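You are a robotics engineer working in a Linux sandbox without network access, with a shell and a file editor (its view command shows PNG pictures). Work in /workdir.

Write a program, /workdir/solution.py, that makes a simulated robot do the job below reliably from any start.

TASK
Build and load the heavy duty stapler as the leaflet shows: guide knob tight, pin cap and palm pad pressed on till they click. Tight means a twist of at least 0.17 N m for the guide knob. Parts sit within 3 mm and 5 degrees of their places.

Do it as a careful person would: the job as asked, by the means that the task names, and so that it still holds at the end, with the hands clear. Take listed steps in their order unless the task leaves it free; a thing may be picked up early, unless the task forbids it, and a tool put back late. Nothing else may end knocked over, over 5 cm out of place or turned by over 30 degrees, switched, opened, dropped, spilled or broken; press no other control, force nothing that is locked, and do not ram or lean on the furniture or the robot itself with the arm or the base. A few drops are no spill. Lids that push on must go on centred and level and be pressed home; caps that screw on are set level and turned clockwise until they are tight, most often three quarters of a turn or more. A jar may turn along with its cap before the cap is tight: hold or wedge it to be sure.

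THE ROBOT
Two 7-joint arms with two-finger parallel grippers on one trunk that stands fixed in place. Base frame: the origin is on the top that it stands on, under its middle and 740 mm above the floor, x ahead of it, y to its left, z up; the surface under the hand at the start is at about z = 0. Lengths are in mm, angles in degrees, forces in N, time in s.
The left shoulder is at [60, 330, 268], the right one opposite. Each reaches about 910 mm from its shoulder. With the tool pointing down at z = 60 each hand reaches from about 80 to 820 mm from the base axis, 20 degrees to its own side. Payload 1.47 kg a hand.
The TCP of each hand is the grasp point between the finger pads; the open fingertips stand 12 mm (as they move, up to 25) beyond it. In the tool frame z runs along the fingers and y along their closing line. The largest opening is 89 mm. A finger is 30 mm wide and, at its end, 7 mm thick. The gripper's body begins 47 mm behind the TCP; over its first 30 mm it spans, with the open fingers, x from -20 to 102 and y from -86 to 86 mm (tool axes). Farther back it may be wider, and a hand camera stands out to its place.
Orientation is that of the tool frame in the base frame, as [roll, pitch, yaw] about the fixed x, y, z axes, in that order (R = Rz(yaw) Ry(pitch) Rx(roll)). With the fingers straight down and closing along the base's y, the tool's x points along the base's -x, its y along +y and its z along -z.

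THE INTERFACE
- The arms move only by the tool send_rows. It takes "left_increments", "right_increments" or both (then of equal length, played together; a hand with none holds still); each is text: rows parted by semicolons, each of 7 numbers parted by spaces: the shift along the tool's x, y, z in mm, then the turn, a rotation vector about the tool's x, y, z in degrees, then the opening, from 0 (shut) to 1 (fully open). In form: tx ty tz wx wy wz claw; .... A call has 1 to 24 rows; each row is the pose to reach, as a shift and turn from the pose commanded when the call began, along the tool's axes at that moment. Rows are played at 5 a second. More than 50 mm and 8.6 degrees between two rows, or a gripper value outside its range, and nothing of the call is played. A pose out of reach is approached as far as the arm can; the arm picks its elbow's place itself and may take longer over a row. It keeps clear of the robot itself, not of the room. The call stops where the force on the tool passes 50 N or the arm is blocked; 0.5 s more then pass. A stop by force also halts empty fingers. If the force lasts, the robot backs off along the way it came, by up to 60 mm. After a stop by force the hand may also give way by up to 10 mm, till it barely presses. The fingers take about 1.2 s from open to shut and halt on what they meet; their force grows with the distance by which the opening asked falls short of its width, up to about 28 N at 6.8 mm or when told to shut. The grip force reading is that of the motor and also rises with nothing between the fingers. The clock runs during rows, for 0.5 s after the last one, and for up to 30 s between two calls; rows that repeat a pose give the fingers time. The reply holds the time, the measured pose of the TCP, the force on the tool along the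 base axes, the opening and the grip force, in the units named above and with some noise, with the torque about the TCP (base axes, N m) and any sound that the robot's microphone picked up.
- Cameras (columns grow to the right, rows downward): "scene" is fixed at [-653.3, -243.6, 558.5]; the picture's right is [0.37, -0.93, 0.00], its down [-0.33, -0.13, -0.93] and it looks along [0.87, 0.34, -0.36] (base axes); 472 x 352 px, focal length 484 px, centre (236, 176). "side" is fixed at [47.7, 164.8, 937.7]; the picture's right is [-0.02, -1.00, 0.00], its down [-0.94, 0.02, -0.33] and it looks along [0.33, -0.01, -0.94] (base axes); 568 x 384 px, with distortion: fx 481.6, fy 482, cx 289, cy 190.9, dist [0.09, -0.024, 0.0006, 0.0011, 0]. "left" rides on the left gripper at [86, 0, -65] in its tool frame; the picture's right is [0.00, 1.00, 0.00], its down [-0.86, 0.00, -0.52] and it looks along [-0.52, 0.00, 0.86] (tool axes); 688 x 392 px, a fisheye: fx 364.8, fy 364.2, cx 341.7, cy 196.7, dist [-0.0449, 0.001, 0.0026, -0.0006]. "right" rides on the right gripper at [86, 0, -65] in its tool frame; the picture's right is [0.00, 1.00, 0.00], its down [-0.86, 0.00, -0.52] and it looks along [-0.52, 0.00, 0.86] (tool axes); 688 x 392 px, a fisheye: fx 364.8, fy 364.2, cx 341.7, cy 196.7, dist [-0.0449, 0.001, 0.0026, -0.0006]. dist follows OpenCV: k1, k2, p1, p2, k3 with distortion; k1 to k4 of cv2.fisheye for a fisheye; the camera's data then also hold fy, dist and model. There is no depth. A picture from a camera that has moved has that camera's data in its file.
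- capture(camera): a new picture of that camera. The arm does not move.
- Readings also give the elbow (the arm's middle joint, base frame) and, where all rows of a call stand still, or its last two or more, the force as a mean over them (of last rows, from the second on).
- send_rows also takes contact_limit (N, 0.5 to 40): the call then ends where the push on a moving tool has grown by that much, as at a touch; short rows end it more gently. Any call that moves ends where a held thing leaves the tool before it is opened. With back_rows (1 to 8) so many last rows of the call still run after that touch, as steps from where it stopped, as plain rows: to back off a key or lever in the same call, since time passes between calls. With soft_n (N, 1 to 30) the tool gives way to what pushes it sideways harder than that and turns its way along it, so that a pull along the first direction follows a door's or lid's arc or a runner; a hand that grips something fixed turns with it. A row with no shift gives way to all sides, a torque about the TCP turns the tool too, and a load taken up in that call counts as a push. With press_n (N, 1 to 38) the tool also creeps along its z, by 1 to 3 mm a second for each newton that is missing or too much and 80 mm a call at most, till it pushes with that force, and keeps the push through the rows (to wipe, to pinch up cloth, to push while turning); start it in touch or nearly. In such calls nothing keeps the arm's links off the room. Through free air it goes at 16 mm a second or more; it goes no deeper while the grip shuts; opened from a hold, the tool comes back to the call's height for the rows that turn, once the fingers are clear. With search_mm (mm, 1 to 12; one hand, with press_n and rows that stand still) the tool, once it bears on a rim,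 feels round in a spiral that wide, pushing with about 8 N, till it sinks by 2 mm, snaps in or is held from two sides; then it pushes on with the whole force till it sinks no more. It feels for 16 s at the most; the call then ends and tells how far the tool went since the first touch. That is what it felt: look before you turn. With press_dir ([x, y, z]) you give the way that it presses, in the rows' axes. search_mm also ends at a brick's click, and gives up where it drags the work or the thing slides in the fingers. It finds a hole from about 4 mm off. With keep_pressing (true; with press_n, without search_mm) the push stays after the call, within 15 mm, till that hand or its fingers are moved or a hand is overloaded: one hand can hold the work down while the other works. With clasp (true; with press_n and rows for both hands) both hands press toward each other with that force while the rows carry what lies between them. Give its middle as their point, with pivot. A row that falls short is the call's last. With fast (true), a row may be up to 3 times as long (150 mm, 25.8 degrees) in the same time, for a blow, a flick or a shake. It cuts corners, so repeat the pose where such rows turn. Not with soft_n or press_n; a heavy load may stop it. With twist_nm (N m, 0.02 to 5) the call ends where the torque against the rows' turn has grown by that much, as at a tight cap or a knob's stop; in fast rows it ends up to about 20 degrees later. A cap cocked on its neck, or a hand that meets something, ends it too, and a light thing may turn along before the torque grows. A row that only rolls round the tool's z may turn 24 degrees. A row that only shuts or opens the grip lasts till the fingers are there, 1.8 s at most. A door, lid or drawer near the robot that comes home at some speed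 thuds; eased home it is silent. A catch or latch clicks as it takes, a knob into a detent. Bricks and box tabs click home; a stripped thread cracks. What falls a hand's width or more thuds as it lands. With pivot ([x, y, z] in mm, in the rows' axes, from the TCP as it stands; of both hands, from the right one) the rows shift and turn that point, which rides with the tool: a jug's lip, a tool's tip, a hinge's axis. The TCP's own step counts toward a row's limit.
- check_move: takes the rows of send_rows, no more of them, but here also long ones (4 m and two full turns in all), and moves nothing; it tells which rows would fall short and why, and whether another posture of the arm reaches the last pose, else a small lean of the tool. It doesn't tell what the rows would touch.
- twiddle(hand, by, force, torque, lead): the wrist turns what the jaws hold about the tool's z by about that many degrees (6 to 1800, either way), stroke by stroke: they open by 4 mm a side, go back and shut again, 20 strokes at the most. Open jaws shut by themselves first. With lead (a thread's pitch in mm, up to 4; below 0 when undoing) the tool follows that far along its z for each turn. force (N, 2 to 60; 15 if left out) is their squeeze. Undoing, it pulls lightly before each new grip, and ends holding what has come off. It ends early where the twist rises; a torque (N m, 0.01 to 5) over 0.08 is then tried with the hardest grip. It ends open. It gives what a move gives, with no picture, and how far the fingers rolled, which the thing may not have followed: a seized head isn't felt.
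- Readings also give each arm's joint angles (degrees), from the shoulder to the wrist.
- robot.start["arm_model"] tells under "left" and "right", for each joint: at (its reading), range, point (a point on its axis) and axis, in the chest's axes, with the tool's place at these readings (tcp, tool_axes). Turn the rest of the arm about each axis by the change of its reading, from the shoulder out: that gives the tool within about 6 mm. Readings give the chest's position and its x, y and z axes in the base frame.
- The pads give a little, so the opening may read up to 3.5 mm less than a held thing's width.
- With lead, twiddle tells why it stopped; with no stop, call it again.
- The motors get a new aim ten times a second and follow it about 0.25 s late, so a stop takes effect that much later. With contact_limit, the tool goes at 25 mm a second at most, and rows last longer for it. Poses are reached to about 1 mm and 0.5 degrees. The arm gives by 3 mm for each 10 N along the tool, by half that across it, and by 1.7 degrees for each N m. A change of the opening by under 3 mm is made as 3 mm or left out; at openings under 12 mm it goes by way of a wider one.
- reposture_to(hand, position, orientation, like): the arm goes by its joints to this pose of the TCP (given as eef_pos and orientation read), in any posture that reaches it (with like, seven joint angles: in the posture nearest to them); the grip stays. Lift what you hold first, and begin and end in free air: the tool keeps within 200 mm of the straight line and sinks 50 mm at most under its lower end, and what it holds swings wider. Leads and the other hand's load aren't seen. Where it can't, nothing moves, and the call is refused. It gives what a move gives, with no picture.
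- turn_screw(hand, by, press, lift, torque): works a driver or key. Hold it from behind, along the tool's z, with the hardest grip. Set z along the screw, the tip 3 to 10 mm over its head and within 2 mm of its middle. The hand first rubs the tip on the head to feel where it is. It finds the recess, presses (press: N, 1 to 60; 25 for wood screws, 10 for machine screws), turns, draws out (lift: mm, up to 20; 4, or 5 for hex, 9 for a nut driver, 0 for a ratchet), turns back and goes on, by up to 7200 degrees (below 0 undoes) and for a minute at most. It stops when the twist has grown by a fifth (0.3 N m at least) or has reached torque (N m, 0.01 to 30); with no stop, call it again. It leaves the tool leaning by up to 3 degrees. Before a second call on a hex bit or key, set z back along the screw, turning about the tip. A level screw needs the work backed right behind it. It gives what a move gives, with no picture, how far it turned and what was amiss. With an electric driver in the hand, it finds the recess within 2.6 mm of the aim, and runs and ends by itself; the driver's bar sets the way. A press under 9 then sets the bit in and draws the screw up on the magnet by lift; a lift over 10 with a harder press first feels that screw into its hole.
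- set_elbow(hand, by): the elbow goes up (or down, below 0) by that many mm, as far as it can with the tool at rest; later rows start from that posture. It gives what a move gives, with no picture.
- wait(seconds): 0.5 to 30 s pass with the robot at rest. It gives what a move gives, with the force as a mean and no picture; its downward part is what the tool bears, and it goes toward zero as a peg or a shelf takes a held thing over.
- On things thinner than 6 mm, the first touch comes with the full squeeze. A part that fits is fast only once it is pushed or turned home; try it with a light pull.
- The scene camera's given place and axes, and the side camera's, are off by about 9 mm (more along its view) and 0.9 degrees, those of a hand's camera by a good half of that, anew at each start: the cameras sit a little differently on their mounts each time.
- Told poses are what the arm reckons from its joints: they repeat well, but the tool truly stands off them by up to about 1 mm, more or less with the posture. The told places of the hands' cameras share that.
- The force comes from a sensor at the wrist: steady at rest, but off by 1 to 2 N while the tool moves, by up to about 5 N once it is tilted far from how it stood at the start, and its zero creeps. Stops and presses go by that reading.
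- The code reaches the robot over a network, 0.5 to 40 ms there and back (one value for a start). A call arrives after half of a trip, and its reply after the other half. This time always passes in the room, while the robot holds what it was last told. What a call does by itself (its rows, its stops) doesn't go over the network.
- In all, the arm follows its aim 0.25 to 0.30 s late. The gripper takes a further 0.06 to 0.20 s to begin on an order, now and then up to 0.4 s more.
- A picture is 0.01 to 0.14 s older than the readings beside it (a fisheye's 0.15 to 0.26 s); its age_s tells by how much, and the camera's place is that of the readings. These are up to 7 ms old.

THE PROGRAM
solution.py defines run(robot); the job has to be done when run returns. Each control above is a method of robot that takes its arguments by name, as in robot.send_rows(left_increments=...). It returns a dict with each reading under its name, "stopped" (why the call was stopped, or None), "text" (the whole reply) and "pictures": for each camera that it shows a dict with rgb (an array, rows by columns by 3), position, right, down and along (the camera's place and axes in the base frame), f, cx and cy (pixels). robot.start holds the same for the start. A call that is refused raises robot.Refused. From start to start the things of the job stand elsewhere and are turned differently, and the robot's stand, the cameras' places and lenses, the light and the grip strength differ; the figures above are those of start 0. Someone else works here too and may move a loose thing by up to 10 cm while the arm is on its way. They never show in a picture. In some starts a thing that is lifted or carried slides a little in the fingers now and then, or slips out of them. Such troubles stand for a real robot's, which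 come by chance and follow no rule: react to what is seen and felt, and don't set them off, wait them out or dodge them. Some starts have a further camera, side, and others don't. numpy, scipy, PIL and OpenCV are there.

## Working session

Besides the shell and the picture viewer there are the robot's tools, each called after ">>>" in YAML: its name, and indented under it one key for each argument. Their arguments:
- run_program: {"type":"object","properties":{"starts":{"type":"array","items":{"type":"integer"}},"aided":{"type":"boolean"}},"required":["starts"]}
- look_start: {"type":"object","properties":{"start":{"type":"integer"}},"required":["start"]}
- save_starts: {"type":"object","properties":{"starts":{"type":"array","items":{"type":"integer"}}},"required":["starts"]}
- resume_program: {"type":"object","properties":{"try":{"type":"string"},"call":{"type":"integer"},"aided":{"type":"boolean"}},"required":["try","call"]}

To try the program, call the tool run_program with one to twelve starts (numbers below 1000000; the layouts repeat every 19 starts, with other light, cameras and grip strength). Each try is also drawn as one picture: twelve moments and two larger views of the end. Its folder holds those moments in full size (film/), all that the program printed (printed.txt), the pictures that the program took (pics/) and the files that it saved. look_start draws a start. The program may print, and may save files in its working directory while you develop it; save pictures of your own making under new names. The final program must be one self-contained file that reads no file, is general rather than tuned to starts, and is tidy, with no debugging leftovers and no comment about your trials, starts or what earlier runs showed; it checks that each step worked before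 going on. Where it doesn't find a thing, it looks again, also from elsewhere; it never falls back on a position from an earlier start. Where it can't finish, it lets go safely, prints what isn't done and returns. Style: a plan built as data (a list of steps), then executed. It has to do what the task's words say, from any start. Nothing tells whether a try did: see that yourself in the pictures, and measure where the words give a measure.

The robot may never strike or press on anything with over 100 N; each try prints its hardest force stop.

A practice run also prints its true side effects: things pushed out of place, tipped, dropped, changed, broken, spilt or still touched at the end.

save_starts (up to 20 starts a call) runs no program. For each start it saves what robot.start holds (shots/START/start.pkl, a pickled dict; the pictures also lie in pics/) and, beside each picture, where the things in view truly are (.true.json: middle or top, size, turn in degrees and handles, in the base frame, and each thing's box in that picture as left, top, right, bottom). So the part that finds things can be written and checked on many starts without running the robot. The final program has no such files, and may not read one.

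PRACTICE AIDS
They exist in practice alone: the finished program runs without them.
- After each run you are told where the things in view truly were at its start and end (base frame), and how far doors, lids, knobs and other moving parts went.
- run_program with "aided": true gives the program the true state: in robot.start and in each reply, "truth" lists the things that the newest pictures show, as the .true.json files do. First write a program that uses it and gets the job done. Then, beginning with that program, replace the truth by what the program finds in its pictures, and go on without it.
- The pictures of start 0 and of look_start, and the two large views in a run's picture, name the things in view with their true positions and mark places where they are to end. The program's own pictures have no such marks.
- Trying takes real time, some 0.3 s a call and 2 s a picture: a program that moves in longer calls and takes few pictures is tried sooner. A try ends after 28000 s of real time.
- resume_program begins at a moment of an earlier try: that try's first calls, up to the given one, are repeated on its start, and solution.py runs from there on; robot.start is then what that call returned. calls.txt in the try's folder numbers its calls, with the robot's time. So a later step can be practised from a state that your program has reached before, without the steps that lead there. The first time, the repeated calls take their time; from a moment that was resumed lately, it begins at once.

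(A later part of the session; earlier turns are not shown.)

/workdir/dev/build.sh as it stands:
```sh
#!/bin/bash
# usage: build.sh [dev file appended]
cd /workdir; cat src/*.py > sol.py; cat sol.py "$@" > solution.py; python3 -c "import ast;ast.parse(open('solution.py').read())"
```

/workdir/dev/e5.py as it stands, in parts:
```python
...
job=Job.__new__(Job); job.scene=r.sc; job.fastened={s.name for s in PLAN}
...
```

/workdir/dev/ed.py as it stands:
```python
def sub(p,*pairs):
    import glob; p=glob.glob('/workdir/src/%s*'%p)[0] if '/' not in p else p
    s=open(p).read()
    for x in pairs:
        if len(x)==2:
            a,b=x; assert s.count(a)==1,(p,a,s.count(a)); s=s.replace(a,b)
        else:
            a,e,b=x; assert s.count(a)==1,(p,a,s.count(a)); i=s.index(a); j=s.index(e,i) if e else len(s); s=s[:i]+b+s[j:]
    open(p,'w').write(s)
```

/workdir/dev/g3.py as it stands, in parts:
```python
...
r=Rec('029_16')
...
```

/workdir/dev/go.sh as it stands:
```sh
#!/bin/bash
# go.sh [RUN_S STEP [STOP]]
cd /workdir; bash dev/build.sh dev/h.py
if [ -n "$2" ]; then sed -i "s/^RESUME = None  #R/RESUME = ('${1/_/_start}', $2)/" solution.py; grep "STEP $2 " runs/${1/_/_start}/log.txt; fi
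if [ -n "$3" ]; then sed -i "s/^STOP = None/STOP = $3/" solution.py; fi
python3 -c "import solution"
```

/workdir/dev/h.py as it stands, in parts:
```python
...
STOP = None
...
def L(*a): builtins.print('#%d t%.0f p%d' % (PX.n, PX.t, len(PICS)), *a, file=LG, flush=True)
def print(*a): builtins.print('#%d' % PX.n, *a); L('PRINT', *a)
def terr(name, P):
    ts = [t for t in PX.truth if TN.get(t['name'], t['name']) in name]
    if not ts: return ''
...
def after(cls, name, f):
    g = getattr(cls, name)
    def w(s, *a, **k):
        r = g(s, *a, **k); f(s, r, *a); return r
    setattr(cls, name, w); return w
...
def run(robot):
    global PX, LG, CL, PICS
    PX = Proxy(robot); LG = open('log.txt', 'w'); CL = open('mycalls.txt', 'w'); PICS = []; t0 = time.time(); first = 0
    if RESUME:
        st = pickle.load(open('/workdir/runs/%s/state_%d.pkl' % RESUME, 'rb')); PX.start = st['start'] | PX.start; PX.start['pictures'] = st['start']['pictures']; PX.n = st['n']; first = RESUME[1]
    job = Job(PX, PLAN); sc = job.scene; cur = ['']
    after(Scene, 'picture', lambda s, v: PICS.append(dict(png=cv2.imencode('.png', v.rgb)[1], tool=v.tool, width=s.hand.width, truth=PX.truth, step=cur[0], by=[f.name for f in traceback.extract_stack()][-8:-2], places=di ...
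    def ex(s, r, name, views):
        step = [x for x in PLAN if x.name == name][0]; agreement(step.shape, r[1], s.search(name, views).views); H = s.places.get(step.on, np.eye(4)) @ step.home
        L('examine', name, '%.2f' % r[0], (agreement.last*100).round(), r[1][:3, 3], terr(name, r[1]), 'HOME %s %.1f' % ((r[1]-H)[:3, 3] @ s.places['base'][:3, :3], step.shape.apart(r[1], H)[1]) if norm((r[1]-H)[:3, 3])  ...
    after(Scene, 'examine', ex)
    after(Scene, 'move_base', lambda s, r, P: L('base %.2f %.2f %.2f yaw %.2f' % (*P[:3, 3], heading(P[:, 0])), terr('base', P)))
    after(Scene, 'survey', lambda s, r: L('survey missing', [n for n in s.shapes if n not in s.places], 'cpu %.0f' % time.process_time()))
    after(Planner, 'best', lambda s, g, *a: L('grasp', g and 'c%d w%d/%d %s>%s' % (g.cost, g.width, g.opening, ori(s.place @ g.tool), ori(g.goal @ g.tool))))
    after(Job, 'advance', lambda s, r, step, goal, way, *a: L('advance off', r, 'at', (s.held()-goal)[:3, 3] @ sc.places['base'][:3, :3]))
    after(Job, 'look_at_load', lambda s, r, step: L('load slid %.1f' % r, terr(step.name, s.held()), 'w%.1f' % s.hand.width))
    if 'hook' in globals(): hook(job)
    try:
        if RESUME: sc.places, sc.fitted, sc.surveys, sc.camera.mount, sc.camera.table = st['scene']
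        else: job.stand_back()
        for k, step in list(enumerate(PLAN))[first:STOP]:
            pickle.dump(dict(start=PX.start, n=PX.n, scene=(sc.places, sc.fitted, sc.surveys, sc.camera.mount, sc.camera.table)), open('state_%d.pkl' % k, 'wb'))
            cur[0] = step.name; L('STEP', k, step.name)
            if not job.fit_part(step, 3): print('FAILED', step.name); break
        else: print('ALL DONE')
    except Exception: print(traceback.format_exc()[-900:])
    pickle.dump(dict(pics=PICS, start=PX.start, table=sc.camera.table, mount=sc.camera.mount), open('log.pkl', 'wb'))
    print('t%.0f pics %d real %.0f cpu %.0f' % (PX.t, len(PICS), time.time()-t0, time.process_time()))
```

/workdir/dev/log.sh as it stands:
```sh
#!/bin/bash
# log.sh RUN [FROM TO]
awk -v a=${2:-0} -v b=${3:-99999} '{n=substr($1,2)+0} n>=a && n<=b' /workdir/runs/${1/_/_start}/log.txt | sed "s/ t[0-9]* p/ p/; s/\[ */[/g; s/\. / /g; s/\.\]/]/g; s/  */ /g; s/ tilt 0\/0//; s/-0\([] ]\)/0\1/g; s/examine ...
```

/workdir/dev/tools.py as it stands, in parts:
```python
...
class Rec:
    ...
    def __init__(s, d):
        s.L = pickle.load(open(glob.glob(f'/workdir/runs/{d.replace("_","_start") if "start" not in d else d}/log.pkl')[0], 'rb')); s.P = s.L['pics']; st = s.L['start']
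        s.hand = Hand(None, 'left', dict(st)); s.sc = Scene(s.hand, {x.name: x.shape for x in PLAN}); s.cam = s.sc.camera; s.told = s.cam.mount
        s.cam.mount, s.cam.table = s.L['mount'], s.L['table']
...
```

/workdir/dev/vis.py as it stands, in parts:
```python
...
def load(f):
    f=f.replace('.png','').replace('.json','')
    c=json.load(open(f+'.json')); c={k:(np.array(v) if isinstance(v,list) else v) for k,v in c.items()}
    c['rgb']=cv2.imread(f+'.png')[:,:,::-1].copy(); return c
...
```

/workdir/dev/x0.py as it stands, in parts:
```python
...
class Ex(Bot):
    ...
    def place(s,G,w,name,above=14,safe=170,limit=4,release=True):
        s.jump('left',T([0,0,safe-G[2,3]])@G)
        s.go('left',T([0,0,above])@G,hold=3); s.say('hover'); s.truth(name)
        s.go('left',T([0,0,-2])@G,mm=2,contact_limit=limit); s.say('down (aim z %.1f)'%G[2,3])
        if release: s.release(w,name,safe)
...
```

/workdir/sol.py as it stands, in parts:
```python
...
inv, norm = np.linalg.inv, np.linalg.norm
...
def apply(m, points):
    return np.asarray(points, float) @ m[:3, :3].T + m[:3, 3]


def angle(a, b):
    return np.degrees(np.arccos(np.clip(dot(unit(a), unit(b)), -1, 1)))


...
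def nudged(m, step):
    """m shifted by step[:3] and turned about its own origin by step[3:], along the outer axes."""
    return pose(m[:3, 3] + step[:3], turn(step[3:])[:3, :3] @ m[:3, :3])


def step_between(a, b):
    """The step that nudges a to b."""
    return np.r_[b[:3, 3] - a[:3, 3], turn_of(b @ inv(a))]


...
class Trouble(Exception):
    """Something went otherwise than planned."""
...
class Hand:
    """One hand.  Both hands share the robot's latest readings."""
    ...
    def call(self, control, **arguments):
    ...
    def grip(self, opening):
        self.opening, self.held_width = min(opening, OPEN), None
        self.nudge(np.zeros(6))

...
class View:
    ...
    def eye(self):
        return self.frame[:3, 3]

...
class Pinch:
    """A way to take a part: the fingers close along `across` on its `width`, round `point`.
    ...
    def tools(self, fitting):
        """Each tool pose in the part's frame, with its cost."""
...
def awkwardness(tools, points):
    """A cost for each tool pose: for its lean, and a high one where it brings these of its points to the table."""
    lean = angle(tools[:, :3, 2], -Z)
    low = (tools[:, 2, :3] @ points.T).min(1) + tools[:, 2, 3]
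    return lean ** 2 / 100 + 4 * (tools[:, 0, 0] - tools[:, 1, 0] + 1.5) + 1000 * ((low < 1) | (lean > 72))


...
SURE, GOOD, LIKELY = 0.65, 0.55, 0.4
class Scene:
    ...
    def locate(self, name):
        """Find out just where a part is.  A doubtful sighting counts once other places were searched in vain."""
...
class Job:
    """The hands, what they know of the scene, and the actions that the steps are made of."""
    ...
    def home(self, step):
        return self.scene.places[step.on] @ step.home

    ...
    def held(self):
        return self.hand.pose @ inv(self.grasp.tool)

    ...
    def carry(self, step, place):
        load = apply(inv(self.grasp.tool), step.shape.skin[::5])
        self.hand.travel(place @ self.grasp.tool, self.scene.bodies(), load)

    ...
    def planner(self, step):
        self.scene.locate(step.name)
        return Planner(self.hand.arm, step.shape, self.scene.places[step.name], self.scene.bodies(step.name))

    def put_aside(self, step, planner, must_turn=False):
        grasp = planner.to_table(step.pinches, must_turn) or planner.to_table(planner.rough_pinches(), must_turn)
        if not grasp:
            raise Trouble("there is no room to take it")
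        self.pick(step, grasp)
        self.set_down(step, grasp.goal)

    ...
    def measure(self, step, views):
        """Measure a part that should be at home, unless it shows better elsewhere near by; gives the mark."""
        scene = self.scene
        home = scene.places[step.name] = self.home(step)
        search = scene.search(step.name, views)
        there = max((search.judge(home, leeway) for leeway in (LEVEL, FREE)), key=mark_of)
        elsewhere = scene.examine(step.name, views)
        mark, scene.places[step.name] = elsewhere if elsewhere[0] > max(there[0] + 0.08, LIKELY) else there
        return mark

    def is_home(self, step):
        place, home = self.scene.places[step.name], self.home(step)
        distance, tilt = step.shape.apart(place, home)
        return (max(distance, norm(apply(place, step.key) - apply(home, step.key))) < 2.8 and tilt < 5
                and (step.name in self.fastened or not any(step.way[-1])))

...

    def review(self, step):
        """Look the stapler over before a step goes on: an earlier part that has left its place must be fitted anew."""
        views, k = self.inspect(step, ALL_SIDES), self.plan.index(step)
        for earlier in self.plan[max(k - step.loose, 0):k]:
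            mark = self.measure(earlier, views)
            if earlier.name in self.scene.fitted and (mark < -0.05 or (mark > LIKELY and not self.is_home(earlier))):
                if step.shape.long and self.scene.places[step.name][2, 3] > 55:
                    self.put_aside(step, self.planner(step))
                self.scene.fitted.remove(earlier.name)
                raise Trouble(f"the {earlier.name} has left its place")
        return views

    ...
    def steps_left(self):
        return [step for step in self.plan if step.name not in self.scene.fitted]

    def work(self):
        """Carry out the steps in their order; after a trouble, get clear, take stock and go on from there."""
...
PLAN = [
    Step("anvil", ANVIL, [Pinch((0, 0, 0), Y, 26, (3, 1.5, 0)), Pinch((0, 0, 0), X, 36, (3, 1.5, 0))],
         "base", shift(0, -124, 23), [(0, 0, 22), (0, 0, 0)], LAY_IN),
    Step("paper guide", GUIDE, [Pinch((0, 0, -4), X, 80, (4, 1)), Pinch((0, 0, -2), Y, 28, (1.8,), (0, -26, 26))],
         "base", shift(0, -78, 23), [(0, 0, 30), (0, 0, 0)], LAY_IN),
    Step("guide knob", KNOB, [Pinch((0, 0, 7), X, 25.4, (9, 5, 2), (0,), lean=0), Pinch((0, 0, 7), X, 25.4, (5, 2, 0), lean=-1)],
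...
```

```bash
cd /workdir && cat > /tmp/e.py <<'E'
import sys; sys.path.insert(0,'/workdir/dev')
from ed import sub
sub('50',
("here, there = awkwardness(sources @ tool, hull), awkwardness(goals @ tool, hull) + goal_costs\n",
 "here = awkwardness(sources[:1 if pinch.rough else None] @ tool, hull)\n                there = awkwardness(goals @ tool, hull) + goal_costs\n"),
("                costs += [cost + tilt @ tilt / 4 + 8 * drop] * 8","                short = angle(apply(lie, upright), Z) - angle(up, upright)\n                costs += [cost + tilt @ tilt / 6 + 3 * short + 8 * drop] * 8"))
sub('70',("hand.width < 8 or","hand.width < 4 or"))
sub('90',("Z, 13, (9, 5), lean","Z, 13, (8, 4, 0, -4), lean"),
("[Pinch((0, 0, 28.5), X, 18.6, (8, 5), (12,), lean=20, ahead=(0, 1, 0))],","[Pinch((0, 0, 28.5), X, 18.6, (8, 5), (12,), lean=20, ahead=Y),\n                            Pinch((0, 0, 2), X, 6.8, (3, 1.5), lean=-1)],"),
("[Pinch((0, 0, 2), X, 20, (5,), (10, -10, 0), lean=90)],","[Pinch((0, 0, 2), X, 20, (5,), (10, -10, 0), lean=90),\n                          Pinch((0, 0, 0), X, 20, (4, 1), lean=-1)],"))
E
python3 /tmp/e.py && bash dev/build.sh; cd dev; export OMP_NUM_THREADS=1 OPENBLAS_NUM_THREADS=1; (timeout 560 python3 g3.py 0 'mag|pad|pin' & timeout 560 python3 g3.py 1  'mag|pad|pin'; wait) 2>&1
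```

```text
pin cap (-49, 90) [0. 1. 0.] 0 0 -> rough c131 w17 f185 l0>f136 l12 tilt77 drop0 10s
pin cap (-49, 90) [0. 1. 0.] 30 0 -> rough c180 w20 f199 l0>f122 l-12 tilt77 drop0 20s
pin cap (-49, 90) [0. 1. 0.] 90 0 -> table c122 w20 f183 l0>f135 l-12 tilt77 drop0 1s
magazine (-55, 0) [-1. -0. -0.] 0 0 -> table c214 w13 f93 l0>f135 l12 tilt77 drop0 7s
pin cap (-49, 90) [0. 1. 0.] 60 0 -> rough c200 w23 f170 l-10>f152 l-22 tilt77 drop0 26s
magazine (-55, 0) [1. 0. 0.] 0 0 -> rough None 14s
magazine (-55, 0) [-0. -0. -1.] 0 0 -> table c133 w22 f93 l0>f135 l12 tilt167 drop0 6s
palm pad (56, -110) [0. 0. 1.] 0 0 -> rough c60 w38 f170 l30>f76 l30 tilt0 drop0 51s
hinge pin (75, 110) [0. 1. 0.] 90 8 -> fit c41 w18 f3 l0>f3 l10 tilt9 drop59 1s
palm pad (-56, -110) [-0. -0. -1.] 0 0 -> table c140 w38 f193 l-30>f135 l-18 tilt167 drop0 24s
pin cap (-60, 0) [-0. -0. -1.] 0 0 -> table c213 w20 f13 l40>f135 l-38 tilt101 drop4 3s
hinge pin (46, 110) [0. 1. 0.] 0 0 -> rough c40 w71 f5 l0>f136 l0 tilt0 drop0 13s
```

```bash
cd /workdir && cat > /tmp/e.py <<'E'
import sys; sys.path.insert(0,'/workdir/dev')
from ed import sub
sub('50',("3 * short + 8","3 * short * (gain > 40) + 8"))
sub('/workdir/dev/h.py',
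("        for k, step in list(enumerate(PLAN))","    except Exception",'''        job.plan = PLAN[:STOP]; globals()['MOST_TROUBLES'] = 4; job.fastened = set(sc.fitted)
        def left(s, r):
            if r and r[0].name != cur[0]:
                k = PLAN.index(r[0]); cur[0] = r[0].name; L('STEP', k, cur[0]); dump()
                pickle.dump(dict(start=PX.start, n=PX.n, scene=(sc.places, sc.fitted, sc.surveys, sc.camera.mount, sc.camera.table)), open('state_%d.pkl' % k, 'wb'))
        after(Job, 'steps_left', left)
        while True:
            job.work()
            if not job.steps_left(): print('ALL DONE'); break
            bad = job.steps_left()[0]; print('FAILED', bad.name)
            if 'hook' not in globals() or bad.shape.long or bad.name in ('hinge pin', 'paper guide'): break
            job.plan.remove(bad)
'''),
("    pickle.dump(dict(pics=PICS, start=PX.start, table=sc.camera.table, mount=sc.camera.mount), open('log.pkl', 'wb'))\n","    dump()\n"),
("    if 'hook' in globals(): hook(job)\n","    if 'hook' in globals(): hook(job)\n    def dump(): pickle.dump(dict(pics=PICS, start=PX.start, table=sc.camera.table, mount=sc.camera.mount), open('log.pkl', 'wb'))\n"),
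("[-8:-2]","[-12:-2]"),
("    after(Scene, 'examine', ex)\n","    after(Scene, 'examine', ex)\n    after(Job, 'measure', lambda s, m, step, v: None if m > .5 and s.is_home(step) else L('measure', step.name, '%.2f' % m, s.is_home(step), 'key', apply(sc.places[step.name], step.key) - apply(s.home(step), step.key)))\n    after(Scene, 'comb', lambda s, r, name: L('comb', s.places[name][:3, 3]))\n"),
("def print(*a): builtins.print('#%d' % PX.n, *a); L('PRINT', *a)","def print(*a):\n    if 'TEST' not in str(a): builtins.print('#%d' % PX.n, *a)\n    L('PRINT', *a)"))
E
python3 /tmp/e.py; cat > dev/drop.py <<'E'
def hook(job):
    """practice only: let parts fall on purpose to try the recovery"""
    rng = np.random.default_rng(int(PX.start['pictures']['left']['rgb'].sum())); chosen = {s.name for s in PLAN if rng.random() < DROP.get(s.name, DROP[''])}; carry = Job.carry
    def dropping(s, step, place):
        if step.name not in chosen or place[2, 3] < 44 or norm((place - s.home(step))[:2, 3]) > 80: return carry(s, step, place)
        chosen.remove(step.name); f = min(1, rng.uniform(0.25, 1.45)); hand = s.hand
        def move(*goals, **k):
            path = [hand.pose]
            for g in goals:
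                a, d = path[-1], step_between(path[-1], g); n = int(norm(d[:3]) / 5) + 1; path += [nudged(a, d * (i + 1) / n) for i in range(n)]
            far = np.array([norm((p - path[-1])[:2, 3]) for p in path]); path = path if f == 1 else path[:np.argmax(far <= (1 - f) * far[0]) + 1]
            return Hand.move(hand, *path[::-2][::-1], **k)
        hand.move = move
        try: carry(s, step, place)
        finally: del hand.move
        w = hand.width; hand.grip(w + 7); hand.call('wait', seconds=0.5); hand.grip(0)
        raise Trouble('TEST drop at %s w%.0f' % (apply(inv(s.scene.places['base']), s.held()[:3, 3]), hand.width))
    Job.carry = dropping
DROP = {'': 0.5}
E
sed -i 's#bash dev/build.sh dev/h.py#bash dev/build.sh dev/h.py $HOOK#' dev/go.sh; HOOK=dev/drop.py dev/go.sh
```

```text
(no output)
```

```bash
cd /workdir && sed -i "s/^DROP = .*/DROP = {'': 1}/" dev/drop.py && HOOK=dev/drop.py dev/go.sh 029_16 8
```

```text
#682 t949 p83 STEP 8 lever
```

>>> resume_program:
  try: "029_start16"
  call: 682
  aided: true

```text
start 16: the program ran to its end; ended at 3055 s after 1383 calls; force stops 0; side effects: none; picture: runs/030_start16/film.png
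truly, at the start (base frame, mm): stapler base middle [336.0, 128.0, 42.0], turned -132.0 degrees; anvil middle [458.0, 500.0, 5.0], turned -26.0 degrees; paper guide middle [550.0, 257.0, 23.0], turned -131.0 degrees; return spring middle [437.0, 319.0, 26.0], turned 57.0 degrees; staple magazine middle [243.0, 51.0, 30.0], turned -135.0 degrees; copper staple strip middle [466.0, 275.0, 18.0], turned 155.0 degrees; copper staple strip middle [526.0, 292.0, 18.0], turned -37.0 degrees; sprung pusher middle [469.0, 376.0, 19.0], turned 149.0 degrees; stapler lever middle [196.0, 9.0, 48.0], turned -135.0 degrees; hinge pin middle [372.0, 306.0, 24.0], turned -41.0 degrees; guide knob middle [467.0, 160.0, 20.0], turned -131.0 degrees; pin cap middle [422.0, 199.0, 16.0], turned -131.0 degrees; palm pad middle [380.0, 237.0, 16.0], turned -131.0 degrees; stapler leaflet middle [542.0, -44.0, 133.0], turned -135.0 degrees; small parts board middle [451.0, 276.0, 13.0], turned -131.0 degrees; long parts board middle [223.0, 32.0, 13.0], turned -135.0 degrees
truly, at the end (base frame, mm): stapler base middle [336.0, 128.0, 42.0], turned -132.0 degrees; anvil middle [244.0, 211.0, 23.0], turned 48.0 degrees; paper guide middle [278.0, 180.0, 23.0], turned -132.0 degrees; return spring middle [297.0, 162.0, 36.0], turned 24.0 degrees; staple magazine middle [336.0, 128.0, 64.0], turned -132.0 degrees; copper staple strip middle [296.0, 163.0, 67.0], turned 49.0 degrees; copper staple strip middle [262.0, 192.0, 67.0], turned -132.0 degrees; sprung pusher middle [341.0, 124.0, 67.0], turned -131.0 degrees; stapler lever middle [334.0, 130.0, 89.0], turned -132.0 degrees; hinge pin middle [422.0, 48.0, 68.0], turned -42.0 degrees; guide knob middle [278.0, 180.0, 35.0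], turned -156.0 degrees; pin cap middle [445.0, 73.0, 68.0], turned 138.0 degrees; palm pad middle [247.0, 208.0, 121.0], turned -14.0 degrees; long parts board middle [222.0, 32.0, 13.0], turned -135.0 degrees; small parts board middle [451.0, 276.0, 13.0], turned -131.0 degrees; stapler leaflet middle [542.0, -44.0, 133.0], turned -135.0 degrees
#961 lever: the rear strip has left its place
#2065 ALL DONE
#2065 t3055 pics 232 real 2642 cpu 374
```

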